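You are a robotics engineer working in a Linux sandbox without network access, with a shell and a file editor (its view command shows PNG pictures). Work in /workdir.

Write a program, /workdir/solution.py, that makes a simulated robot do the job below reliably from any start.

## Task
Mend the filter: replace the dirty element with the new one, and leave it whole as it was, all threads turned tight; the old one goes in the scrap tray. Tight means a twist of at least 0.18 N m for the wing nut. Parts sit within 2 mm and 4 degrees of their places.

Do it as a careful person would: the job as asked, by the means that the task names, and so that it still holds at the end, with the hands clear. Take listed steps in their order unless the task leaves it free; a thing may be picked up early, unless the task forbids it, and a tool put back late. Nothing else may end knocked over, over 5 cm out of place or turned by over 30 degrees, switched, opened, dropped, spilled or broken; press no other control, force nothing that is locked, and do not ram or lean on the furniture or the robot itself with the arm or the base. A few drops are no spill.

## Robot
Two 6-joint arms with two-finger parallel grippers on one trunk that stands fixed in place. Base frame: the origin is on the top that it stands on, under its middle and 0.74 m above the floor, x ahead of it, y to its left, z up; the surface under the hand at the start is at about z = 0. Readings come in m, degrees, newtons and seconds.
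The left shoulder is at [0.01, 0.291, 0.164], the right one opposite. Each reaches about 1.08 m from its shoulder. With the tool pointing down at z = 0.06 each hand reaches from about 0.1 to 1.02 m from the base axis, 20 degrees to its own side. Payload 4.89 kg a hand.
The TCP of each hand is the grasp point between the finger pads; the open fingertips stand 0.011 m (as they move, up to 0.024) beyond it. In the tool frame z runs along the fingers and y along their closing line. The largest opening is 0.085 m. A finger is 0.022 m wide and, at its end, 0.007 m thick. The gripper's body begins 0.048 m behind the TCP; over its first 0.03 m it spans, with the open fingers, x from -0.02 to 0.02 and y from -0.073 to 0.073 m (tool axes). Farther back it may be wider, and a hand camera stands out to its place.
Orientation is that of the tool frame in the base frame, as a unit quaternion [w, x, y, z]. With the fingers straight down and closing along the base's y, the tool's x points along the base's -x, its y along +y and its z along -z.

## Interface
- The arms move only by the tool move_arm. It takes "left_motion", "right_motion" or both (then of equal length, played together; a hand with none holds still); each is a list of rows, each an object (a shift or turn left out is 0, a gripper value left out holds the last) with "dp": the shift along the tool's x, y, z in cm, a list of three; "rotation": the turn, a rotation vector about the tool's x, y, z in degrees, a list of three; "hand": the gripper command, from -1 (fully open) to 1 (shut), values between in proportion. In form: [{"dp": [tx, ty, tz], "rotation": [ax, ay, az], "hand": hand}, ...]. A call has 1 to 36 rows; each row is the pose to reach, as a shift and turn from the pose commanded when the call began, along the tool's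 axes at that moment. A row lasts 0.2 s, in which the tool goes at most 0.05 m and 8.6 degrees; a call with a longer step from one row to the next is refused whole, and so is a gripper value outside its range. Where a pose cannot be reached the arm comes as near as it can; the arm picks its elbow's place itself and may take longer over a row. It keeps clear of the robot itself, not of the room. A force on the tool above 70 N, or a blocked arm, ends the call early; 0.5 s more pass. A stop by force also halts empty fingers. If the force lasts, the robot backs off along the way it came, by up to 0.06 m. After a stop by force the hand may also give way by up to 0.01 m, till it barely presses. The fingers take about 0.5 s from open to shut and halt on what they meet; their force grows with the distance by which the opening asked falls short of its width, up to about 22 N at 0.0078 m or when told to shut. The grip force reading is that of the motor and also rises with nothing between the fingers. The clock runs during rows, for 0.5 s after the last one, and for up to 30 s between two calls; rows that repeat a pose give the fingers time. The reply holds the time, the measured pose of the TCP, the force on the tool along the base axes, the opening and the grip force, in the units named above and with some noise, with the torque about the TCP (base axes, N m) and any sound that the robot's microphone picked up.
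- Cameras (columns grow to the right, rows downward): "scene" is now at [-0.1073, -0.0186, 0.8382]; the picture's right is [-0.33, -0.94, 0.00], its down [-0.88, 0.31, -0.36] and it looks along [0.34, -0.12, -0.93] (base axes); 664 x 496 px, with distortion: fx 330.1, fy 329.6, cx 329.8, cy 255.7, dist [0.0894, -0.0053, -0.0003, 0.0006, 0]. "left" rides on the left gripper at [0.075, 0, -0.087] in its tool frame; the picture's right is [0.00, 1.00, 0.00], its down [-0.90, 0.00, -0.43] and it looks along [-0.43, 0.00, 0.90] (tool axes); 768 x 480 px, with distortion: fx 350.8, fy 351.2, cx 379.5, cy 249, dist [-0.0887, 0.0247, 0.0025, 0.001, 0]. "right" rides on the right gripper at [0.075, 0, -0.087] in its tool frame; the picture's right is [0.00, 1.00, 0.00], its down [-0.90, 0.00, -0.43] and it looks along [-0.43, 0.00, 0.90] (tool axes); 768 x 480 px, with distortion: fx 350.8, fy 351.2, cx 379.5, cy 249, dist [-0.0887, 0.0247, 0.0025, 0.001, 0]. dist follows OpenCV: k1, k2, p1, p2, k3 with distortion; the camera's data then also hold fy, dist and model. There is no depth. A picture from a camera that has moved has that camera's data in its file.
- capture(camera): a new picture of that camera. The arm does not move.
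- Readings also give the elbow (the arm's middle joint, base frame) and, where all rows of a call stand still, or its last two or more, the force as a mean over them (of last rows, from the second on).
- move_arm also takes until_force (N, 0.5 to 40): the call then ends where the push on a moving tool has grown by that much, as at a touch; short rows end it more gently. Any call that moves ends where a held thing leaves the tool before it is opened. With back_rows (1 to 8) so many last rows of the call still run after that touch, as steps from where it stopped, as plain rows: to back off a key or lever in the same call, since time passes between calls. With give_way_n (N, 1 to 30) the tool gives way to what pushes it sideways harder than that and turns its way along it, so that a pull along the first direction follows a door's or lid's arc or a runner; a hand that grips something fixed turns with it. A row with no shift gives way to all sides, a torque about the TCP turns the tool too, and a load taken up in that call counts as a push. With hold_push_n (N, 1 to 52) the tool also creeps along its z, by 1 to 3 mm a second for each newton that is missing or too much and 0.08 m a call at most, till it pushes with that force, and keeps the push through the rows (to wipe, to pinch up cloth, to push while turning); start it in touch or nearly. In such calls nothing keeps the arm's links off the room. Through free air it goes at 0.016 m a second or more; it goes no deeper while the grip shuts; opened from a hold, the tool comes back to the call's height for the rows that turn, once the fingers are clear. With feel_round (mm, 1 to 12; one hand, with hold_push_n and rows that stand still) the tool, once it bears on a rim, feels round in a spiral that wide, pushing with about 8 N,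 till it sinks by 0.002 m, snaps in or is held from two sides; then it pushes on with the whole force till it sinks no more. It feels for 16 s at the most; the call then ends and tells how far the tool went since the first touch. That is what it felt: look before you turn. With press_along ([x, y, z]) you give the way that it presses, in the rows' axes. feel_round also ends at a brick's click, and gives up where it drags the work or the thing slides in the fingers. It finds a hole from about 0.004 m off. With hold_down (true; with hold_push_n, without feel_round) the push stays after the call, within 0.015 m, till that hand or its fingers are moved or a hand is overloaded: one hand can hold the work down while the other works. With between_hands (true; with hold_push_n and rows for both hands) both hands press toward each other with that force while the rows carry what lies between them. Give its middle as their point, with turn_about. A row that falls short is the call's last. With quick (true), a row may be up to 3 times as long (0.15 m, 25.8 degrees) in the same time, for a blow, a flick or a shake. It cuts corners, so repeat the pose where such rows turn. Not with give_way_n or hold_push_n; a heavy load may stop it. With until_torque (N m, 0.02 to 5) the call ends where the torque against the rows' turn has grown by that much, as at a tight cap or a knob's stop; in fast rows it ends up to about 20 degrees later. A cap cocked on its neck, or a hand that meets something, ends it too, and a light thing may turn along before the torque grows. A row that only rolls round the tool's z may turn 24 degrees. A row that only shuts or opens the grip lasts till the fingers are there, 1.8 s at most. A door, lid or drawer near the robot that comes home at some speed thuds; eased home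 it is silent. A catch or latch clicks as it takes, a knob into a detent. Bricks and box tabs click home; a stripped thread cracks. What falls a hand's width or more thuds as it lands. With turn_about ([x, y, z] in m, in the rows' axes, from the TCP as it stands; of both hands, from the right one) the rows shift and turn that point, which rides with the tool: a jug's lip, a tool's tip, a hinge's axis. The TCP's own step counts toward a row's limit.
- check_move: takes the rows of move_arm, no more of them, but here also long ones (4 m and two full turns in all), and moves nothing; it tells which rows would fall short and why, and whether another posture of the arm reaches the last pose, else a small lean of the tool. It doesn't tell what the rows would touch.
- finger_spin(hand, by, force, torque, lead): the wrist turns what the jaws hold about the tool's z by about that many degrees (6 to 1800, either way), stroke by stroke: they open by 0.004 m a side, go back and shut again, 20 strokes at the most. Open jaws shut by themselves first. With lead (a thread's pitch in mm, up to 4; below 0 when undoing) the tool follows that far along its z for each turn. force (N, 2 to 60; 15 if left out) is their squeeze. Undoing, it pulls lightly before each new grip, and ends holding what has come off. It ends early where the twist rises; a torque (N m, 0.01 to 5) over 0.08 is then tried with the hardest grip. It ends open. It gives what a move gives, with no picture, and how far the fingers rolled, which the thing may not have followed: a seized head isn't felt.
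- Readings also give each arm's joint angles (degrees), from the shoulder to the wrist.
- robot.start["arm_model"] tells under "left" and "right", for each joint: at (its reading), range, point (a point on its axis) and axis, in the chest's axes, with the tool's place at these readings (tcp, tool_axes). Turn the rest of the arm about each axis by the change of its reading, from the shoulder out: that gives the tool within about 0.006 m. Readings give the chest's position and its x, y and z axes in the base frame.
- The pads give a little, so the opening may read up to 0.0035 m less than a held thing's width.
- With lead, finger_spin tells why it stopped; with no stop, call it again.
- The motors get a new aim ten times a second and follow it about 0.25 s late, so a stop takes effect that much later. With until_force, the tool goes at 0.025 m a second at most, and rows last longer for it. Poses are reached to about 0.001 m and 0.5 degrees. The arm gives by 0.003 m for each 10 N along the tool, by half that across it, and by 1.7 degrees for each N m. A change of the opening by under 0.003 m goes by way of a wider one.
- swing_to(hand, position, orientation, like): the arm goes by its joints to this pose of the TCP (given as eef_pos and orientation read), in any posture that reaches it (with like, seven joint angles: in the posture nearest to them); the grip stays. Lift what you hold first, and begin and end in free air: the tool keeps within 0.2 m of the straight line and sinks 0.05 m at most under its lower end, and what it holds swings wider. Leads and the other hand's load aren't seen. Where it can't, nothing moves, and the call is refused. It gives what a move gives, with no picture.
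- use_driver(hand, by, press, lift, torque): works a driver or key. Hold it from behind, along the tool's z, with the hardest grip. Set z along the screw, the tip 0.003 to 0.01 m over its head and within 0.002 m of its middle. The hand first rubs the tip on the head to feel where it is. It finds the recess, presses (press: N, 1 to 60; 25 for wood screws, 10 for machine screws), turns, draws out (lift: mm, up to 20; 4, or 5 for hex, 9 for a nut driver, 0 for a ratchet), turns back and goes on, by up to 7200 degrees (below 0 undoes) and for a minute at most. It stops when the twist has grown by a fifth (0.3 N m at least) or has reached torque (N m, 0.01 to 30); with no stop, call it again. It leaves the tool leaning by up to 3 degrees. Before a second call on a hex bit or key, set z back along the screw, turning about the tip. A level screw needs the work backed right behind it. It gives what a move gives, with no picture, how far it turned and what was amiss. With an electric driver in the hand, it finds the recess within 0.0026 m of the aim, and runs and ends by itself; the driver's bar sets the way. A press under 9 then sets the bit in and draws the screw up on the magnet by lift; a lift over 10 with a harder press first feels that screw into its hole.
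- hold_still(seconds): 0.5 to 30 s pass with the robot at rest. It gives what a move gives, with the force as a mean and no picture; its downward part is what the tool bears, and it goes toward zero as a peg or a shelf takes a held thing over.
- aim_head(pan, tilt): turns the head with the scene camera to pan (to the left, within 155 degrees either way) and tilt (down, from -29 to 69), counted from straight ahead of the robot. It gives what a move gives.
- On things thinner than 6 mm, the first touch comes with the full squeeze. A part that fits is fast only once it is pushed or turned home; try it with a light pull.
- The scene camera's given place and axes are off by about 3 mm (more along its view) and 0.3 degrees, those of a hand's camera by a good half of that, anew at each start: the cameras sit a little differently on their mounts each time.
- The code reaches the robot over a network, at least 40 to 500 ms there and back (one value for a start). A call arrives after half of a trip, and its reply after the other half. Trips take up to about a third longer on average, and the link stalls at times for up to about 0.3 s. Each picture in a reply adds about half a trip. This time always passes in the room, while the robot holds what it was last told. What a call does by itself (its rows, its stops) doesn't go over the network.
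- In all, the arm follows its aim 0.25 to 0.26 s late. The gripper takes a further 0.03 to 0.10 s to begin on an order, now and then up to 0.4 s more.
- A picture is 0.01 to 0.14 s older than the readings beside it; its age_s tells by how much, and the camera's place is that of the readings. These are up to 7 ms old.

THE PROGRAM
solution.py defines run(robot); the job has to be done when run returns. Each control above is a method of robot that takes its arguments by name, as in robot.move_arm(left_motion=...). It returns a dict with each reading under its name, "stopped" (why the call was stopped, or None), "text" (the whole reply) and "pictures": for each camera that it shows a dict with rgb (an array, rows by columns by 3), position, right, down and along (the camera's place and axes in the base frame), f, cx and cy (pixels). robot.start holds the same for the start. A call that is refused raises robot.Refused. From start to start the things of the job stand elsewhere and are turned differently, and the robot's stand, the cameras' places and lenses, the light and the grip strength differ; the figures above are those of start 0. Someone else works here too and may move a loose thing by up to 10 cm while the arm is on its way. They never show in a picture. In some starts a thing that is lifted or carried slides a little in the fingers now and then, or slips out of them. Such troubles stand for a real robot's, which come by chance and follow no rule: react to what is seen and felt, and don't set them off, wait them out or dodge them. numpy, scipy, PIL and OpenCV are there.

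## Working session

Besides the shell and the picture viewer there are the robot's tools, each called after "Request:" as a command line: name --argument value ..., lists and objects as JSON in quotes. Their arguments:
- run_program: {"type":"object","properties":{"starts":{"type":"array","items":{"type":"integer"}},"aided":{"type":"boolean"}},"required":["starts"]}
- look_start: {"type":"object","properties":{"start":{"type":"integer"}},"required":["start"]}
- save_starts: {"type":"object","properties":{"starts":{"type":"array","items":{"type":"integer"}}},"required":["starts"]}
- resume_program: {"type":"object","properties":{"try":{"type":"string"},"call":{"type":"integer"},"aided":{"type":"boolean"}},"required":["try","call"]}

Start 0 reads:
t: 0.0
left_eef_pos: [0.4595, 0.1198, 0.3858]
left_orientation: [0.0, 0.0, 1.0, 0.0]
left_ft_force: [0.6, 0.3, 0.0]
left_ft_torque: [0.0, 0.0, 0.01]
left_gripper_width: 0.085
left_finger_force: 0.1
left_joint angles: [21.4, -1.2, 0.0, 85.5, 84.3, 90.0, 21.4]
left_elbow: [0.0501, 0.4154, 0.5878]
right_eef_pos: [0.5142, -0.2242, 0.3681]
right_orientation: [0.0, 0.0, 1.0, 0.0]
right_ft_force: [0.5, -0.2, -0.2]
right_ft_torque: [0.03, 0.0, 0.0]
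right_gripper_width: 0.0852
right_finger_force: 0.0
right_joint angles: [7.6, -2.1, 0.0, 88.9, 86.8, 90.0, 7.6]
right_elbow: [0.0452, -0.4147, 0.5913]
chest position: [0.0, -0.0, 0.164]
chest axes: [[1.0, 0.0, 0.0], [0.0, 1.0, 0.0], [0.0, 0.0, 1.0]]
head pan, tilt: [-19.5, 68.8]
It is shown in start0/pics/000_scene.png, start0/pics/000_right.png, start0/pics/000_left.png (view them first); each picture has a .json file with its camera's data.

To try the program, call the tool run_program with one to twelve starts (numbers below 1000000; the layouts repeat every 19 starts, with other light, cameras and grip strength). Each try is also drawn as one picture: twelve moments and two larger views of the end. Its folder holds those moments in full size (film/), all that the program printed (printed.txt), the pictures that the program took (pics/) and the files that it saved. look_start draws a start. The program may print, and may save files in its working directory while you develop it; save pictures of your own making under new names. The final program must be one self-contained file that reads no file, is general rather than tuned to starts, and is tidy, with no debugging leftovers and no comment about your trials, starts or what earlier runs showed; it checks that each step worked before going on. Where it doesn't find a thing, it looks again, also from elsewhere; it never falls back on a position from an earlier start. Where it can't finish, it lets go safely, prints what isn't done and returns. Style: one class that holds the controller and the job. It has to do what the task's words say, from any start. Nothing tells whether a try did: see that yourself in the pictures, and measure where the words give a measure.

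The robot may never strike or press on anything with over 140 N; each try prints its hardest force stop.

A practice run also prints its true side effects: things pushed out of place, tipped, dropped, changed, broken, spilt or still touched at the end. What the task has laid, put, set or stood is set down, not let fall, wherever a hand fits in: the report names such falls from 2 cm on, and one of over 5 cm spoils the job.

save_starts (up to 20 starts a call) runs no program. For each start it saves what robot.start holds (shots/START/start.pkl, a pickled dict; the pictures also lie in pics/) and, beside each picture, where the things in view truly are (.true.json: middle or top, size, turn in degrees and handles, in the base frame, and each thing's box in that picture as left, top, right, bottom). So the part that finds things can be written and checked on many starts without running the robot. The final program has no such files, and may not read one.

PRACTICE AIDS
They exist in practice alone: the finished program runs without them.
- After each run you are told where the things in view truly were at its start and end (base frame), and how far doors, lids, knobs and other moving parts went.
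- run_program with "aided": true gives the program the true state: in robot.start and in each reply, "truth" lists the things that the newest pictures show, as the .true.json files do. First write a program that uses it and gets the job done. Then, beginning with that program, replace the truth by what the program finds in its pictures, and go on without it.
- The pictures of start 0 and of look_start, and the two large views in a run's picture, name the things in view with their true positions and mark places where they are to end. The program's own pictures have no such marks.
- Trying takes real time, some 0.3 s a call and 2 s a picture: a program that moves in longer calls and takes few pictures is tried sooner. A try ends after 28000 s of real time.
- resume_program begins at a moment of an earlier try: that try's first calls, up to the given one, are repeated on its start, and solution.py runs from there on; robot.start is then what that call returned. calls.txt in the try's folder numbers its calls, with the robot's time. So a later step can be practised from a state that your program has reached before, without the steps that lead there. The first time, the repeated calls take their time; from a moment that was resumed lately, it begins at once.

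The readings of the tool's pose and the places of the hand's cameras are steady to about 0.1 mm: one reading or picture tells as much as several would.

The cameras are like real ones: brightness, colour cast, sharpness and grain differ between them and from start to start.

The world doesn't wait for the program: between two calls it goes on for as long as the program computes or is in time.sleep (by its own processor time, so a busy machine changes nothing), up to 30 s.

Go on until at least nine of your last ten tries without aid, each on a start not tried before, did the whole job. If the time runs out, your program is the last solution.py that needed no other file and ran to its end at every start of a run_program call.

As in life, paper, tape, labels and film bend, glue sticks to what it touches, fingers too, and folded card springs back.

```bash
cd /workdir; ls -laR . | head -50; cat start0/pics/*.json; nproc; free -g; python3 -c "import cv2, numpy, scipy, sys; print(cv2.__version__, numpy.__version__, scipy.__version__, sys.version)"
```

```text
.:
total 16
drwxr-xr-x  4 agent agent 4096 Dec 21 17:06 .
drwxr-xr-x 22 root  root  4096 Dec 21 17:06 ..
drwxr-xr-x  2 agent agent 4096 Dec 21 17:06 pics
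drwxr-xr-x  3 agent agent 4096 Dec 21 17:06 start0

./pics:
total 8
drwxr-xr-x 2 agent agent 4096 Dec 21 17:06 .
drwxr-xr-x 4 agent agent 4096 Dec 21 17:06 ..

./start0:
total 12
drwxr-xr-x 3 agent agent 4096 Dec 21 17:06 .
drwxr-xr-x 4 agent agent 4096 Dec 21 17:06 ..
drwxr-xr-x 2 agent agent 4096 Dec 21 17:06 pics

./start0/pics:
total 1276
drwxr-xr-x 2 agent agent   4096 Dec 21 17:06 .
drwxr-xr-x 3 agent agent   4096 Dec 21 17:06 ..
-rw-r--r-- 1 agent agent    273 Jan  1  1970 000_left.json
-rw-r--r-- 1 agent agent 419888 Jan  1  1970 000_left.png
-rw-r--r-- 1 agent agent    273 Jan  1  1970 000_right.json
-rw-r--r-- 1 agent agent 380171 Jan  1  1970 000_right.png
-rw-r--r-- 1 agent agent    279 Jan  1  1970 000_scene.json
-rw-r--r-- 1 agent agent 481983 Jan  1  1970 000_scene.png
{"position": [0.3834, 0.1193, 0.4731], "right": [-0.0013, 1.0, -0.0001], "down": [0.9025, 0.0012, 0.4307], "along": [0.4307, 0.0005, -0.9025], "f": 350.8, "cx": 379.5, "cy": 249.0, "fy": 351.2, "dist": [-0.0887, 0.0247, 0.0025, 0.001, 0], "model": "radial", "age_s": 0.029}{"position": [0.439, -0.2231, 0.4554], "right": [-0.0017, 1.0, -0.0002], "down": [0.9025, 0.0016, 0.4307], "along": [0.4307, 0.0006, -0.9025], "f": 350.8, "cx": 379.5, "cy": 249.0, "fy": 351.2, "dist": [-0.0887, 0.0247, 0.0025, 0.001, 0], "model": "radial", "age_s": 0.034}{"position": [-0.1073, -0.0186, 0.8382], "right": [-0.3331, -0.9429, 0.0], "down": [-0.8788, 0.3104, -0.3624], "along": [0.3417, -0.1207, -0.932], "f": 330.1, "cx": 329.8, "cy": 255.7, "fy": 329.6, "dist": [0.0894, -0.0053, -0.0003, 0.0006, 0], "model": "radial", "age_s": 0.044}2
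               total        used        free      shared  buff/cache   available
Mem:               3           0           3           0           0           3
Swap:              0           0           0
4.12.0 2.3.5 1.16.1 3.13.15 (main, Aug  5 2026, 12:25:43) [GCC 15.3.0]
```

View /workdir/start0/pics/000_scene.png

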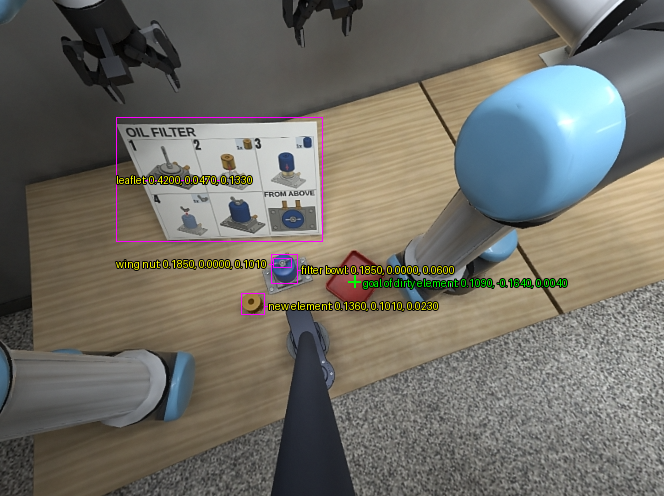

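View /workdir/start0/pics/000_right.png

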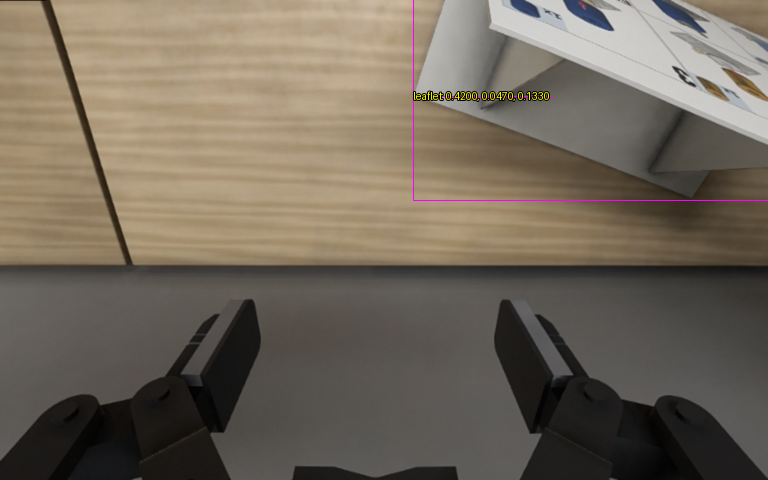

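View /workdir/start0/pics/000_left.png

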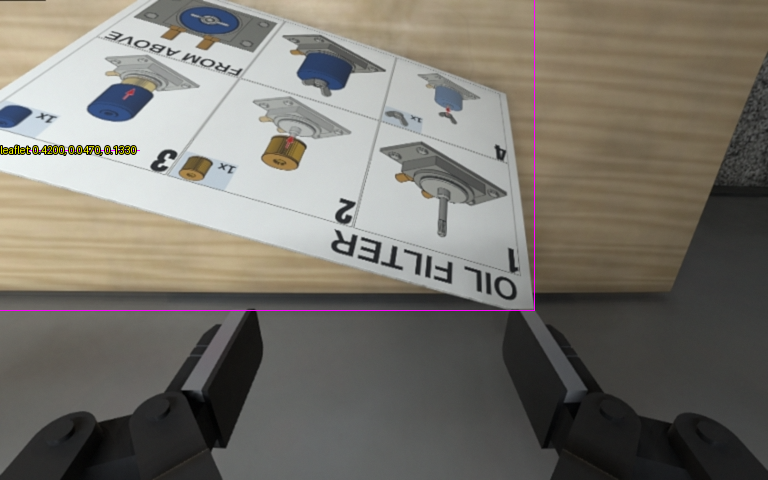

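Request:
save_starts --starts '[0,1,2,3,4,5,6,7,8,9,10,11,12,13,14,15,16,17,18]'

```text
shots/0: start.pkl, pics/000_scene.true.json, pics/000_right.true.json, pics/000_left.true.json
shots/1: start.pkl, pics/000_scene.true.json, pics/000_right.true.json, pics/000_left.true.json
shots/2: start.pkl, pics/000_scene.true.json, pics/000_right.true.json, pics/000_left.true.json
shots/3: start.pkl, pics/000_scene.true.json, pics/000_right.true.json, pics/000_left.true.json
shots/4: start.pkl, pics/000_scene.true.json, pics/000_right.true.json, pics/000_left.true.json
shots/5: start.pkl, pics/000_scene.true.json, pics/000_right.true.json, pics/000_left.true.json
shots/6: start.pkl, pics/000_scene.true.json, pics/000_right.true.json, pics/000_left.true.json
shots/7: start.pkl, pics/000_scene.true.json, pics/000_right.true.json, pics/000_left.true.json
shots/8: start.pkl, pics/000_scene.true.json, pics/000_right.true.json, pics/000_left.true.json
shots/9: start.pkl, pics/000_scene.true.json, pics/000_right.true.json, pics/000_left.true.json
shots/10: start.pkl, pics/000_scene.true.json, pics/000_right.true.json, pics/000_left.true.json
shots/11: start.pkl, pics/000_scene.true.json, pics/000_right.true.json, pics/000_left.true.json
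shots/12: start.pkl, pics/000_scene.true.json, pics/000_right.true.json, pics/000_left.true.json
shots/13: start.pkl, pics/000_scene.true.json, pics/000_right.true.json, pics/000_left.true.json
shots/14: start.pkl, pics/000_scene.true.json, pics/000_right.true.json, pics/000_left.true.json
shots/15: start.pkl, pics/000_scene.true.json, pics/000_right.true.json, pics/000_left.true.json
shots/16: start.pkl, pics/000_scene.true.json, pics/000_right.true.json, pics/000_left.true.json
shots/17: start.pkl, pics/000_scene.true.json, pics/000_right.true.json, pics/000_left.true.json
shots/18: start.pkl, pics/000_scene.true.json, pics/000_right.true.json, pics/000_left.true.json
```

```bash
cd /workdir; ls shots/0 shots/0/pics; cat shots/0/pics/000_scene.true.json; echo; python3 -c "
import pickle, numpy as np
s=pickle.load(open('shots/0/start.pkl','rb'))
for k,v in s.items():
    if k=='pictures':
        for c,p in v.items(): print(c,{a:(b if a!='rgb' else b.shape) for a,b in p.items()})
    else: print(k,repr(v))
"
python3 - <<'E'
import json
for i in range(19):
    t=json.load(open(f'/workdir/shots/{i}/pics/000_scene.true.json'))
    print(i, t if i==-1 else '')
    for o in (t if isinstance(t,list) else t.get('things',t)):
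        print('   ',o)
E
```

```text
shots/0:
pics
start.pkl

shots/0/pics:
000_left.json
000_left.png
000_left.true.json
000_right.json
000_right.png
000_right.true.json
000_scene.json
000_scene.png
000_scene.true.json
{"time_s": 0.0, "things": [{"name": "new element", "centre": [0.136, 0.101, 0.023], "size": [0.045, 0.045, 0.045], "yaw": 9.0, "tilt": 0, "foot_top_z": [0.0, 0.045], "box": [241, 293, 264, 314]}, {"name": "filter bowl", "centre": [0.185, 0.0, 0.06], "size": [0.058, 0.058, 0.06], "yaw": -90.0, "tilt": 0, "foot_top_z": [0.03, 0.09], "box": [271, 254, 297, 283]}, {"name": "wing nut", "centre": [0.185, 0.0, 0.101], "size": [0.042, 0.018, 0.023], "yaw": -90.0, "tilt": 0, "foot_top_z": [0.09, 0.112], "box": [273, 258, 291, 267]}, {"name": "scrap tray", "top": [0.109, -0.164, 0.004], "size": [0.12, 0.1], "yaw": -56.0}, {"name": "leaflet", "centre": [0.42, 0.047, 0.133], "size": [0.42, 0.193, 0.265], "yaw": -107.0, "tilt": 0, "foot_top_z": [0.0, 0.265], "box": [116, 117, 322, 241]}]}
stopped None
text 't: 0.0\nleft_eef_pos: [0.4595, 0.1198, 0.3858]\nleft_orientation: [0.0, 0.0, 1.0, 0.0]\nleft_ft_force: [0.6, 0.3, 0.0]\nleft_ft_torque: [0.0, 0.0, 0.01]\nleft_gripper_width: 0.085\nleft_finger_force: 0.1\nleft_joint angles: [21.4, -1.2, 0.0, 85.5, 84.3, 90.0, 21.4]\nleft_elbow: [0.0501, 0.4154, 0.5878]\nright_eef_pos: [0.5142, -0.2242, 0.3681]\nright_orientation: [0.0, 0.0, 1.0, 0.0]\nright_ft_force: [0.5, -0.2, -0.2]\nright_ft_torque: [0.03, 0.0, 0.0]\nright_gripper_width: 0.0852\nright_finger_force: 0.0\nright_joint angles: [7.6, -2.1, 0.0, 88.9, 86.8, 90.0, 7.6]\nright_elbow: [0.0452, -0.4147, 0.5913]\nchest position: [0.0, -0.0, 0.164]\nchest axes: [[1.0, 0.0, 0.0], [0.0, 1.0, 0.0], [0.0, 0.0, 1.0]]\nhead pan, tilt: [-19.5, 68.8]'
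t 0.0
left_eef_pos [0.4595, 0.1198, 0.3858]
left_orientation [0.0, 0.0, 1.0, 0.0]
left_ft_force [0.6, 0.3, 0.0]
left_ft_torque [0.0, 0.0, 0.01]
left_gripper_width 0.085
left_finger_force 0.1
left_joint angles [21.4, -1.2, 0.0, 85.5, 84.3, 90.0, 21.4]
left_elbow [0.0501, 0.4154, 0.5878]
right_eef_pos [0.5142, -0.2242, 0.3681]
right_orientation [0.0, 0.0, 1.0, 0.0]
right_ft_force [0.5, -0.2, -0.2]
right_ft_torque [0.03, 0.0, 0.0]
right_gripper_width 0.0852
right_finger_force 0.0
right_joint angles [7.6, -2.1, 0.0, 88.9, 86.8, 90.0, 7.6]
right_elbow [0.0452, -0.4147, 0.5913]
chest position [0.0, -0.0, 0.164]
chest axes [[1.0, 0.0, 0.0], [0.0, 1.0, 0.0], [0.0, 0.0, 1.0]]
head pan, tilt [-19.5, 68.8]
scene {'position': array([-0.1073, -0.0186,  0.8382]), 'right': array([-0.3331, -0.9429,  0.    ]), 'down': array([-0.8788,  0.3104, -0.3624]), 'along': array([ 0.3417, -0.1207, -0.932 ]), 'f': 330.1, 'cx': 329.8, 'cy': 255.7, 'fy': 329.6, 'dist': array([ 0.0894, -0.0053, -0.0003,  0.0006,  0.    ]), 'model': 'radial', 'age_s': 0.044, 'rgb': (496, 664, 3)}
right {'position': array([ 0.439 , -0.2231,  0.4554]), 'right': array([-1.7e-03,  1.0e+00, -2.0e-04]), 'down': array([0.9025, 0.0016, 0.4307]), 'along': array([ 4.307e-01,  6.000e-04, -9.025e-01]), 'f': 350.8, 'cx': 379.5, 'cy': 249.0, 'fy': 351.2, 'dist': array([-0.0887,  0.0247,  0.0025,  0.001 ,  0.    ]), 'model': 'radial', 'age_s': 0.034, 'rgb': (480, 768, 3)}
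left {'position': array([0.3834, 0.1193, 0.4731]), 'right': array([-1.3e-03,  1.0e+00, -1.0e-04]), 'down': array([0.9025, 0.0012, 0.4307]), 'along': array([ 4.307e-01,  5.000e-04, -9.025e-01]), 'f': 350.8, 'cx': 379.5, 'cy': 249.0, 'fy': 351.2, 'dist': array([-0.0887,  0.0247,  0.0025,  0.001 ,  0.    ]), 'model': 'radial', 'age_s': 0.029, 'rgb': (480, 768, 3)}
arm_model {'left': {'at': [21.36, -1.19, 0.0, 85.46, 84.27, 89.99, 21.35], 'range': [[-170.0, 170.0], [-95.0, 112.0], [0.0, 0.0], [2.0, 164.0], [-66.0, 273.0], [-170.0, 170.0], [-175.0, 175.0]], 'point': [[0.06, 0.42, 0.0], [0.0097, 0.2915, 0.0], [0.0097, 0.2915, 0.0], [0.0492, 0.4167, 0.4249], [0.4125, 0.2747, 0.4641], [0.3662, 0.1564, 0.4641], [0.4594, 0.1199, 0.3641]], 'axis': [[0.0, 0.0, -1.0], [0.3642, 0.9313, 0.0], [0.0, 0.0, 0.0], [0.3642, 0.9313, 0.0], [-0.3642, -0.9313, 0.0], [0.9313, -0.3642, 0.0], [0.0, 0.0001, 1.0]], 'slides': [False, False, False, False, False, False, False], 'tcp': [0.4594, 0.1199, 0.222], 'tool_axes': [[-1.0, 0.0, 0.0], [0.0, 1.0, -0.0001], [0.0, -0.0001, -1.0]]}, 'right': {'at': [7.59, -2.05, 0.0, 88.91, 86.85, 90.0, 7.59], 'range': [[-170.0, 170.0], [-95.0, 112.0], [0.0, 0.0], [2.0, 164.0], [-66.0, 273.0], [-170.0, 170.0], [-175.0, 175.0]], 'point': [[0.06, -0.42, 0.0], [0.0418, -0.2832, 0.0], [0.0418, -0.2832, 0.0], [0.044, -0.4151, 0.4248], [0.4319, -0.3634, 0.4463], [0.4152, -0.2375, 0.4463], [0.5143, -0.2243, 0.3463]], 'axis': [[0.0, 0.0, 1.0], [-0.1321, 0.9912, 0.0], [0.0, 0.0, 0.0], [-0.1321, 0.9912, 0.0], [0.1321, -0.9912, 0.0], [-0.9912, -0.1321, 0.0001], [-0.0001, 0.0, -1.0]], 'slides': [False, False, False, False, False, False, False], 'tcp': [0.5143, -0.2243, 0.2042], 'tool_axes': [[-1.0, 0.0, 0.0001], [0.0, 1.0, 0.0], [-0.0001, 0.0, -1.0]]}}
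0 
    {'name': 'new element', 'centre': [0.136, 0.101, 0.023], 'size': [0.045, 0.045, 0.045], 'yaw': 9.0, 'tilt': 0, 'foot_top_z': [0.0, 0.045], 'box': [241, 293, 264, 314]}
    {'name': 'filter bowl', 'centre': [0.185, 0.0, 0.06], 'size': [0.058, 0.058, 0.06], 'yaw': -90.0, 'tilt': 0, 'foot_top_z': [0.03, 0.09], 'box': [271, 254, 297, 283]}
    {'name': 'wing nut', 'centre': [0.185, 0.0, 0.101], 'size': [0.042, 0.018, 0.023], 'yaw': -90.0, 'tilt': 0, 'foot_top_z': [0.09, 0.112], 'box': [273, 258, 291, 267]}
    {'name': 'scrap tray', 'top': [0.109, -0.164, 0.004], 'size': [0.12, 0.1], 'yaw': -56.0}
    {'name': 'leaflet', 'centre': [0.42, 0.047, 0.133], 'size': [0.42, 0.193, 0.265], 'yaw': -107.0, 'tilt': 0, 'foot_top_z': [0.0, 0.265], 'box': [116, 117, 322, 241]}
1 
    {'name': 'new element', 'centre': [0.31, 0.202, 0.023], 'size': [0.045, 0.045, 0.045], 'yaw': 136.0, 'tilt': 0, 'foot_top_z': [0.0, 0.045], 'box': [271, 217, 289, 236]}
    {'name': 'filter bowl', 'centre': [0.185, 0.1, 0.06], 'size': [0.058, 0.058, 0.06], 'yaw': -90.0, 'tilt': 0, 'foot_top_z': [0.03, 0.09], 'box': [296, 249, 317, 275]}
    {'name': 'wing nut', 'centre': [0.185, 0.1, 0.101], 'size': [0.042, 0.018, 0.023], 'yaw': -90.0, 'tilt': 0, 'foot_top_z': [0.09, 0.112], 'box': [298, 254, 314, 262]}
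    {'name': 'scrap tray', 'top': [0.186, -0.133, 0.004], 'size': [0.12, 0.1], 'yaw': -53.0}
    {'name': 'leaflet', 'centre': [0.491, 0.103, 0.133], 'size': [0.42, 0.193, 0.265], 'yaw': -87.0, 'tilt': 0, 'foot_top_z': [0.0, 0.265], 'box': [235, 100, 398, 212]}
2 
    {'name': 'new element', 'centre': [0.159, 0.215, 0.023], 'size': [0.045, 0.045, 0.045], 'yaw': 64.0, 'tilt': 0, 'foot_top_z': [0.0, 0.045], 'box': [227, 294, 249, 314]}
    {'name': 'filter bowl', 'centre': [0.235, 0.05, 0.06], 'size': [0.058, 0.058, 0.06], 'yaw': -90.0, 'tilt': 0, 'foot_top_z': [0.03, 0.09], 'box': [284, 253, 307, 280]}
    {'name': 'wing nut', 'centre': [0.235, 0.05, 0.101], 'size': [0.042, 0.018, 0.023], 'yaw': -90.0, 'tilt': 0, 'foot_top_z': [0.09, 0.112], 'box': [286, 257, 302, 265]}
    {'name': 'scrap tray', 'top': [0.202, -0.136, 0.004], 'size': [0.12, 0.1], 'yaw': -83.0}
    {'name': 'leaflet', 'centre': [0.516, -0.054, 0.133], 'size': [0.42, 0.193, 0.265], 'yaw': -97.0, 'tilt': 0, 'foot_top_z': [0.0, 0.265], 'box': [239, 111, 403, 217]}
3 
    {'name': 'new element', 'centre': [0.217, 0.259, 0.023], 'size': [0.045, 0.045, 0.045], 'yaw': 114.0, 'tilt': 0, 'foot_top_z': [0.0, 0.045], 'box': [275, 233, 290, 250]}
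    {'name': 'filter bowl', 'centre': [0.235, 0.1, 0.06], 'size': [0.058, 0.058, 0.06], 'yaw': -90.0, 'tilt': 0, 'foot_top_z': [0.03, 0.09], 'box': [319, 231, 337, 254]}
    {'name': 'wing nut', 'centre': [0.235, 0.1, 0.101], 'size': [0.042, 0.018, 0.023], 'yaw': -90.0, 'tilt': 0, 'foot_top_z': [0.09, 0.112], 'box': [321, 234, 334, 241]}
    {'name': 'scrap tray', 'top': [0.224, -0.038, 0.004], 'size': [0.12, 0.1], 'yaw': -74.0}
    {'name': 'leaflet', 'centre': [0.525, 0.072, 0.133], 'size': [0.42, 0.193, 0.265], 'yaw': -86.0, 'tilt': 0, 'foot_top_z': [0.0, 0.265], 'box': [294, 100, 438, 214]}
    {'name': 'scrap tray', 'centre': [0.224, -0.038, 0.013], 'size': [0.13, 0.11, 0.025], 'yaw': -74.0, 'tilt': 0, 'foot_top_z': [0.0, 0.025], 'box': [347, 243, 388, 277]}
4 
    {'name': 'new element', 'centre': [0.091, 0.14, 0.023], 'size': [0.045, 0.045, 0.045], 'yaw': 59.0, 'tilt': 0, 'foot_top_z': [0.0, 0.045], 'box': [265, 320, 285, 340]}
    {'name': 'filter bowl', 'centre': [0.185, 0.1, 0.06], 'size': [0.058, 0.058, 0.06], 'yaw': -90.0, 'tilt': 0, 'foot_top_z': [0.03, 0.09], 'box': [276, 281, 299, 306]}
    {'name': 'wing nut', 'centre': [0.185, 0.1, 0.101], 'size': [0.042, 0.018, 0.023], 'yaw': -90.0, 'tilt': 0, 'foot_top_z': [0.09, 0.112], 'box': [278, 285, 293, 292]}
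    {'name': 'scrap tray', 'top': [0.326, -0.099, 0.004], 'size': [0.12, 0.1], 'yaw': -80.0}
    {'name': 'leaflet', 'centre': [0.413, 0.223, 0.133], 'size': [0.42, 0.193, 0.265], 'yaw': -103.0, 'tilt': 0, 'foot_top_z': [0.0, 0.265], 'box': [154, 156, 320, 272]}
    {'name': 'scrap tray', 'centre': [0.326, -0.099, 0.013], 'size': [0.13, 0.11, 0.025], 'yaw': -80.0, 'tilt': 0, 'foot_top_z': [0.0, 0.025], 'box': [328, 233, 375, 272]}
5 
    {'name': 'new element', 'centre': [0.324, 0.066, 0.023], 'size': [0.045, 0.045, 0.045], 'yaw': 80.0, 'tilt': 0, 'foot_top_z': [0.0, 0.045], 'box': [308, 235, 324, 256]}
    {'name': 'filter bowl', 'centre': [0.185, 0.1, 0.06], 'size': [0.058, 0.058, 0.06], 'yaw': -90.0, 'tilt': 0, 'foot_top_z': [0.03, 0.09], 'box': [285, 273, 310, 302]}
    {'name': 'wing nut', 'centre': [0.185, 0.1, 0.101], 'size': [0.042, 0.018, 0.023], 'yaw': -90.0, 'tilt': 0, 'foot_top_z': [0.09, 0.112], 'box': [287, 278, 305, 286]}
    {'name': 'scrap tray', 'top': [0.176, -0.089, 0.004], 'size': [0.12, 0.1], 'yaw': -95.0}
    {'name': 'leaflet', 'centre': [0.518, 0.017, 0.133], 'size': [0.42, 0.193, 0.265], 'yaw': -78.0, 'tilt': 0, 'foot_top_z': [0.0, 0.265], 'box': [247, 100, 418, 230]}
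6 
    {'name': 'new element', 'centre': [0.202, 0.126, 0.023], 'size': [0.045, 0.045, 0.045], 'yaw': 100.0, 'tilt': 0, 'foot_top_z': [0.0, 0.045], 'box': [258, 291, 279, 312]}
    {'name': 'filter bowl', 'centre': [0.185, 0.0, 0.06], 'size': [0.058, 0.058, 0.06], 'yaw': -90.0, 'tilt': 0, 'foot_top_z': [0.03, 0.09], 'box': [305, 284, 328, 313]}
    {'name': 'wing nut', 'centre': [0.185, 0.0, 0.101], 'size': [0.042, 0.018, 0.023], 'yaw': -90.0, 'tilt': 0, 'foot_top_z': [0.09, 0.112], 'box': [307, 289, 325, 297]}
    {'name': 'scrap tray', 'top': [0.237, -0.127, 0.004], 'size': [0.12, 0.1], 'yaw': -64.0}
    {'name': 'leaflet', 'centre': [0.481, 0.027, 0.133], 'size': [0.42, 0.193, 0.265], 'yaw': -76.0, 'tilt': 0, 'foot_top_z': [0.0, 0.265], 'box': [194, 111, 376, 262]}
7 
    {'name': 'new element', 'centre': [0.163, 0.23, 0.023], 'size': [0.045, 0.045, 0.045], 'yaw': -46.0, 'tilt': 0, 'foot_top_z': [0.0, 0.045], 'box': [222, 322, 244, 343]}
    {'name': 'filter bowl', 'centre': [0.235, 0.05, 0.06], 'size': [0.058, 0.058, 0.06], 'yaw': -90.0, 'tilt': 0, 'foot_top_z': [0.03, 0.09], 'box': [284, 283, 307, 309]}
    {'name': 'wing nut', 'centre': [0.235, 0.05, 0.101], 'size': [0.042, 0.018, 0.023], 'yaw': -90.0, 'tilt': 0, 'foot_top_z': [0.09, 0.112], 'box': [286, 287, 301, 295]}
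    {'name': 'scrap tray', 'top': [0.206, -0.136, 0.004], 'size': [0.12, 0.1], 'yaw': -121.0}
    {'name': 'leaflet', 'centre': [0.5, 0.004, 0.133], 'size': [0.42, 0.193, 0.265], 'yaw': -75.0, 'tilt': 0, 'foot_top_z': [0.0, 0.265], 'box': [214, 139, 372, 273]}
    {'name': 'scrap tray', 'centre': [0.206, -0.136, 0.013], 'size': [0.13, 0.11, 0.025], 'yaw': -121.0, 'tilt': 0, 'foot_top_z': [0.0, 0.025], 'box': [334, 280, 387, 328]}
8 
    {'name': 'new element', 'centre': [0.208, 0.178, 0.023], 'size': [0.045, 0.045, 0.045], 'yaw': 62.0, 'tilt': 0, 'foot_top_z': [0.0, 0.045], 'box': [219, 256, 241, 277]}
    {'name': 'filter bowl', 'centre': [0.185, 0.0, 0.06], 'size': [0.058, 0.058, 0.06], 'yaw': -90.0, 'tilt': 0, 'foot_top_z': [0.03, 0.09], 'box': [284, 240, 309, 268]}
    {'name': 'wing nut', 'centre': [0.185, 0.0, 0.101], 'size': [0.042, 0.018, 0.023], 'yaw': -90.0, 'tilt': 0, 'foot_top_z': [0.09, 0.112], 'box': [287, 245, 304, 253]}
    {'name': 'scrap tray', 'top': [0.139, -0.153, 0.004], 'size': [0.12, 0.1], 'yaw': -101.0}
    {'name': 'leaflet', 'centre': [0.42, -0.086, 0.133], 'size': [0.42, 0.193, 0.265], 'yaw': -83.0, 'tilt': 0, 'foot_top_z': [0.0, 0.265], 'box': [201, 68, 389, 233]}
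9 
    {'name': 'new element', 'centre': [0.339, 0.033, 0.023], 'size': [0.045, 0.045, 0.045], 'yaw': 4.0, 'tilt': 0, 'foot_top_z': [0.0, 0.045], 'box': [352, 210, 367, 230]}
    {'name': 'filter bowl', 'centre': [0.235, 0.0, 0.06], 'size': [0.058, 0.058, 0.06], 'yaw': -90.0, 'tilt': 0, 'foot_top_z': [0.03, 0.09], 'box': [353, 236, 376, 261]}
    {'name': 'wing nut', 'centre': [0.235, 0.0, 0.101], 'size': [0.042, 0.018, 0.023], 'yaw': -90.0, 'tilt': 0, 'foot_top_z': [0.09, 0.112], 'box': [358, 239, 373, 247]}
    {'name': 'scrap tray', 'top': [0.276, -0.129, 0.004], 'size': [0.12, 0.1], 'yaw': -78.0}
    {'name': 'leaflet', 'centre': [0.546, 0.029, 0.133], 'size': [0.42, 0.193, 0.265], 'yaw': -76.0, 'tilt': 0, 'foot_top_z': [0.0, 0.265], 'box': [304, 82, 471, 194]}
10 
    {'name': 'new element', 'centre': [0.113, 0.194, 0.023], 'size': [0.045, 0.045, 0.045], 'yaw': -175.0, 'tilt': 0, 'foot_top_z': [0.0, 0.045], 'box': [277, 272, 297, 294]}
    {'name': 'filter bowl', 'centre': [0.235, 0.1, 0.06], 'size': [0.058, 0.058, 0.06], 'yaw': -90.0, 'tilt': 0, 'foot_top_z': [0.03, 0.09], 'box': [324, 231, 346, 260]}
    {'name': 'wing nut', 'centre': [0.235, 0.1, 0.101], 'size': [0.042, 0.018, 0.023], 'yaw': -90.0, 'tilt': 0, 'foot_top_z': [0.09, 0.112], 'box': [327, 235, 344, 244]}
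    {'name': 'scrap tray', 'top': [0.203, -0.04, 0.004], 'size': [0.12, 0.1], 'yaw': -100.0}
    {'name': 'leaflet', 'centre': [0.411, 0.227, 0.133], 'size': [0.42, 0.193, 0.265], 'yaw': -83.0, 'tilt': 0, 'foot_top_z': [0.0, 0.265], 'box': [218, 92, 401, 229]}
    {'name': 'scrap tray', 'centre': [0.203, -0.04, 0.013], 'size': [0.13, 0.11, 0.025], 'yaw': -100.0, 'tilt': 0, 'foot_top_z': [0.0, 0.025], 'box': [353, 249, 413, 305]}
11 
    {'name': 'new element', 'centre': [0.268, 0.182, 0.023], 'size': [0.045, 0.045, 0.045], 'yaw': -146.0, 'tilt': 0, 'foot_top_z': [0.0, 0.045], 'box': [256, 236, 273, 253]}
    {'name': 'filter bowl', 'centre': [0.235, 0.05, 0.06], 'size': [0.058, 0.058, 0.06], 'yaw': -90.0, 'tilt': 0, 'foot_top_z': [0.03, 0.09], 'box': [294, 236, 314, 260]}
    {'name': 'wing nut', 'centre': [0.235, 0.05, 0.101], 'size': [0.042, 0.018, 0.023], 'yaw': -90.0, 'tilt': 0, 'foot_top_z': [0.09, 0.112], 'box': [296, 240, 310, 246]}
    {'name': 'scrap tray', 'top': [0.218, -0.092, 0.004], 'size': [0.12, 0.1], 'yaw': -70.0}
    {'name': 'leaflet', 'centre': [0.533, 0.157, 0.133], 'size': [0.42, 0.193, 0.265], 'yaw': -91.0, 'tilt': 0, 'foot_top_z': [0.0, 0.265], 'box': [177, 101, 331, 206]}
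    {'name': 'scrap tray', 'centre': [0.218, -0.092, 0.013], 'size': [0.13, 0.11, 0.025], 'yaw': -70.0, 'tilt': 0, 'foot_top_z': [0.0, 0.025], 'box': [324, 233, 373, 276]}
12 
    {'name': 'new element', 'centre': [0.098, 0.125, 0.023], 'size': [0.045, 0.045, 0.045], 'yaw': 69.0, 'tilt': 0, 'foot_top_z': [0.0, 0.045], 'box': [268, 273, 284, 290]}
    {'name': 'filter bowl', 'centre': [0.135, 0.0, 0.06], 'size': [0.058, 0.058, 0.06], 'yaw': -90.0, 'tilt': 0, 'foot_top_z': [0.03, 0.09], 'box': [303, 250, 322, 273]}
    {'name': 'wing nut', 'centre': [0.135, 0.0, 0.101], 'size': [0.042, 0.018, 0.023], 'yaw': -90.0, 'tilt': 0, 'foot_top_z': [0.09, 0.112], 'box': [305, 254, 319, 261]}
    {'name': 'scrap tray', 'top': [0.099, -0.152, 0.004], 'size': [0.12, 0.1], 'yaw': -113.0}
    {'name': 'leaflet', 'centre': [0.423, -0.112, 0.133], 'size': [0.42, 0.193, 0.265], 'yaw': -75.0, 'tilt': 0, 'foot_top_z': [0.0, 0.265], 'box': [253, 91, 398, 230]}
13 
    {'name': 'new element', 'centre': [0.217, 0.258, 0.023], 'size': [0.045, 0.045, 0.045], 'yaw': 115.0, 'tilt': 0, 'foot_top_z': [0.0, 0.045], 'box': [226, 276, 248, 298]}
    {'name': 'filter bowl', 'centre': [0.185, 0.1, 0.06], 'size': [0.058, 0.058, 0.06], 'yaw': -90.0, 'tilt': 0, 'foot_top_z': [0.03, 0.09], 'box': [281, 282, 306, 310]}
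    {'name': 'wing nut', 'centre': [0.185, 0.1, 0.101], 'size': [0.042, 0.018, 0.023], 'yaw': -90.0, 'tilt': 0, 'foot_top_z': [0.09, 0.112], 'box': [283, 286, 301, 295]}
    {'name': 'scrap tray', 'top': [0.159, -0.117, 0.004], 'size': [0.12, 0.1], 'yaw': -120.0}
    {'name': 'leaflet', 'centre': [0.483, 0.116, 0.133], 'size': [0.42, 0.193, 0.265], 'yaw': -110.0, 'tilt': 0, 'foot_top_z': [0.0, 0.265], 'box': [220, 106, 381, 258]}
    {'name': 'scrap tray', 'centre': [0.159, -0.117, 0.013], 'size': [0.13, 0.11, 0.025], 'yaw': -120.0, 'tilt': 0, 'foot_top_z': [0.0, 0.025], 'box': [348, 285, 411, 344]}
14 
    {'name': 'new element', 'centre': [0.277, 0.167, 0.023], 'size': [0.045, 0.045, 0.045], 'yaw': -150.0, 'tilt': 0, 'foot_top_z': [0.0, 0.045], 'box': [201, 330, 224, 351]}
    {'name': 'filter bowl', 'centre': [0.185, 0.0, 0.06], 'size': [0.058, 0.058, 0.06], 'yaw': -90.0, 'tilt': 0, 'foot_top_z': [0.03, 0.09], 'box': [266, 327, 291, 355]}
    {'name': 'wing nut', 'centre': [0.185, 0.0, 0.101], 'size': [0.042, 0.018, 0.023], 'yaw': -90.0, 'tilt': 0, 'foot_top_z': [0.09, 0.112], 'box': [268, 331, 284, 341]}
    {'name': 'scrap tray', 'top': [0.217, -0.158, 0.004], 'size': [0.12, 0.1], 'yaw': -77.0}
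    {'name': 'leaflet', 'centre': [0.474, -0.085, 0.133], 'size': [0.42, 0.193, 0.265], 'yaw': -80.0, 'tilt': 0, 'foot_top_z': [0.0, 0.265], 'box': [176, 162, 345, 314]}
    {'name': 'scrap tray', 'centre': [0.217, -0.158, 0.013], 'size': [0.13, 0.11, 0.025], 'yaw': -77.0, 'tilt': 0, 'foot_top_z': [0.0, 0.025], 'box': [301, 289, 356, 341]}
15 
    {'name': 'new element', 'centre': [0.343, 0.133, 0.023], 'size': [0.045, 0.045, 0.045], 'yaw': -96.0, 'tilt': 0, 'foot_top_z': [0.0, 0.045], 'box': [257, 248, 275, 267]}
    {'name': 'filter bowl', 'centre': [0.235, 0.1, 0.06], 'size': [0.058, 0.058, 0.06], 'yaw': -90.0, 'tilt': 0, 'foot_top_z': [0.03, 0.09], 'box': [264, 270, 288, 296]}
    {'name': 'wing nut', 'centre': [0.235, 0.1, 0.101], 'size': [0.042, 0.018, 0.023], 'yaw': -90.0, 'tilt': 0, 'foot_top_z': [0.09, 0.112], 'box': [266, 275, 282, 282]}
    {'name': 'scrap tray', 'top': [0.28, -0.033, 0.004], 'size': [0.12, 0.1], 'yaw': -68.0}
    {'name': 'leaflet', 'centre': [0.565, 0.046, 0.133], 'size': [0.42, 0.193, 0.265], 'yaw': -85.0, 'tilt': 0, 'foot_top_z': [0.0, 0.265], 'box': [195, 115, 353, 236]}
    {'name': 'scrap tray', 'centre': [0.28, -0.033, 0.013], 'size': [0.13, 0.11, 0.025], 'yaw': -68.0, 'tilt': 0, 'foot_top_z': [0.0, 0.025], 'box': [295, 247, 347, 294]}
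16 
    {'name': 'new element', 'centre': [0.104, 0.133, 0.023], 'size': [0.045, 0.045, 0.045], 'yaw': -69.0, 'tilt': 0, 'foot_top_z': [0.0, 0.045], 'box': [300, 310, 317, 329]}
    {'name': 'filter bowl', 'centre': [0.235, 0.05, 0.06], 'size': [0.058, 0.058, 0.06], 'yaw': -90.0, 'tilt': 0, 'foot_top_z': [0.03, 0.09], 'box': [335, 271, 354, 295]}
    {'name': 'wing nut', 'centre': [0.235, 0.05, 0.101], 'size': [0.042, 0.018, 0.023], 'yaw': -90.0, 'tilt': 0, 'foot_top_z': [0.09, 0.112], 'box': [339, 274, 353, 282]}
    {'name': 'scrap tray', 'top': [0.317, -0.125, 0.004], 'size': [0.12, 0.1], 'yaw': -66.0}
    {'name': 'leaflet', 'centre': [0.561, 0.062, 0.133], 'size': [0.42, 0.193, 0.265], 'yaw': -89.0, 'tilt': 0, 'foot_top_z': [0.0, 0.265], 'box': [300, 133, 441, 243]}
    {'name': 'scrap tray', 'centre': [0.317, -0.125, 0.013], 'size': [0.13, 0.11, 0.025], 'yaw': -66.0, 'tilt': 0, 'foot_top_z': [0.0, 0.025], 'box': [378, 260, 426, 297]}
17 
    {'name': 'new element', 'centre': [0.202, 0.169, 0.023], 'size': [0.045, 0.045, 0.045], 'yaw': 21.0, 'tilt': 0, 'foot_top_z': [0.0, 0.045], 'box': [275, 261, 293, 281]}
    {'name': 'filter bowl', 'centre': [0.235, 0.05, 0.06], 'size': [0.058, 0.058, 0.06], 'yaw': -90.0, 'tilt': 0, 'foot_top_z': [0.03, 0.09], 'box': [314, 246, 335, 272]}
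    {'name': 'wing nut', 'centre': [0.235, 0.05, 0.101], 'size': [0.042, 0.018, 0.023], 'yaw': -90.0, 'tilt': 0, 'foot_top_z': [0.09, 0.112], 'box': [317, 250, 332, 257]}
    {'name': 'scrap tray', 'top': [0.308, -0.146, 0.004], 'size': [0.12, 0.1], 'yaw': -95.0}
    {'name': 'leaflet', 'centre': [0.525, -0.09, 0.133], 'size': [0.42, 0.193, 0.265], 'yaw': -102.0, 'tilt': 0, 'foot_top_z': [0.0, 0.265], 'box': [306, 95, 476, 229]}
    {'name': 'scrap tray', 'centre': [0.308, -0.146, 0.013], 'size': [0.13, 0.11, 0.025], 'yaw': -95.0, 'tilt': 0, 'foot_top_z': [0.0, 0.025], 'box': [368, 228, 413, 268]}
18 
    {'name': 'new element', 'centre': [0.16, 0.172, 0.023], 'size': [0.045, 0.045, 0.045], 'yaw': 46.0, 'tilt': 0, 'foot_top_z': [0.0, 0.045], 'box': [276, 252, 292, 270]}
    {'name': 'filter bowl', 'centre': [0.185, 0.05, 0.06], 'size': [0.058, 0.058, 0.06], 'yaw': -90.0, 'tilt': 0, 'foot_top_z': [0.03, 0.09], 'box': [312, 241, 331, 264]}
    {'name': 'wing nut', 'centre': [0.185, 0.05, 0.101], 'size': [0.042, 0.018, 0.023], 'yaw': -90.0, 'tilt': 0, 'foot_top_z': [0.09, 0.112], 'box': [314, 245, 328, 252]}
    {'name': 'scrap tray', 'top': [0.202, -0.123, 0.004], 'size': [0.12, 0.1], 'yaw': -109.0}
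    {'name': 'leaflet', 'centre': [0.452, 0.096, 0.133], 'size': [0.42, 0.193, 0.265], 'yaw': -80.0, 'tilt': 0, 'foot_top_z': [0.0, 0.265], 'box': [233, 110, 387, 216]}
```

```bash
cd /workdir; mkdir -p tmp; python3 - <<'E'
import cv2, numpy as np
ims=[cv2.imread(f'shots/{i}/pics/000_scene.png') for i in range(19)]
for k in range(3):
    sub=ims[k*6:k*6+6]
    cv2.imwrite(f'tmp/m{k}.png', np.vstack([np.hstack(sub[:3]),np.hstack(sub[3:6])]))
im=ims[0][100:350,100:400]
cv2.imwrite('tmp/z.png',cv2.resize(im,None,fx=4,fy=4,interpolation=cv2.INTER_CUBIC))
E
```

```text
(no output)
```

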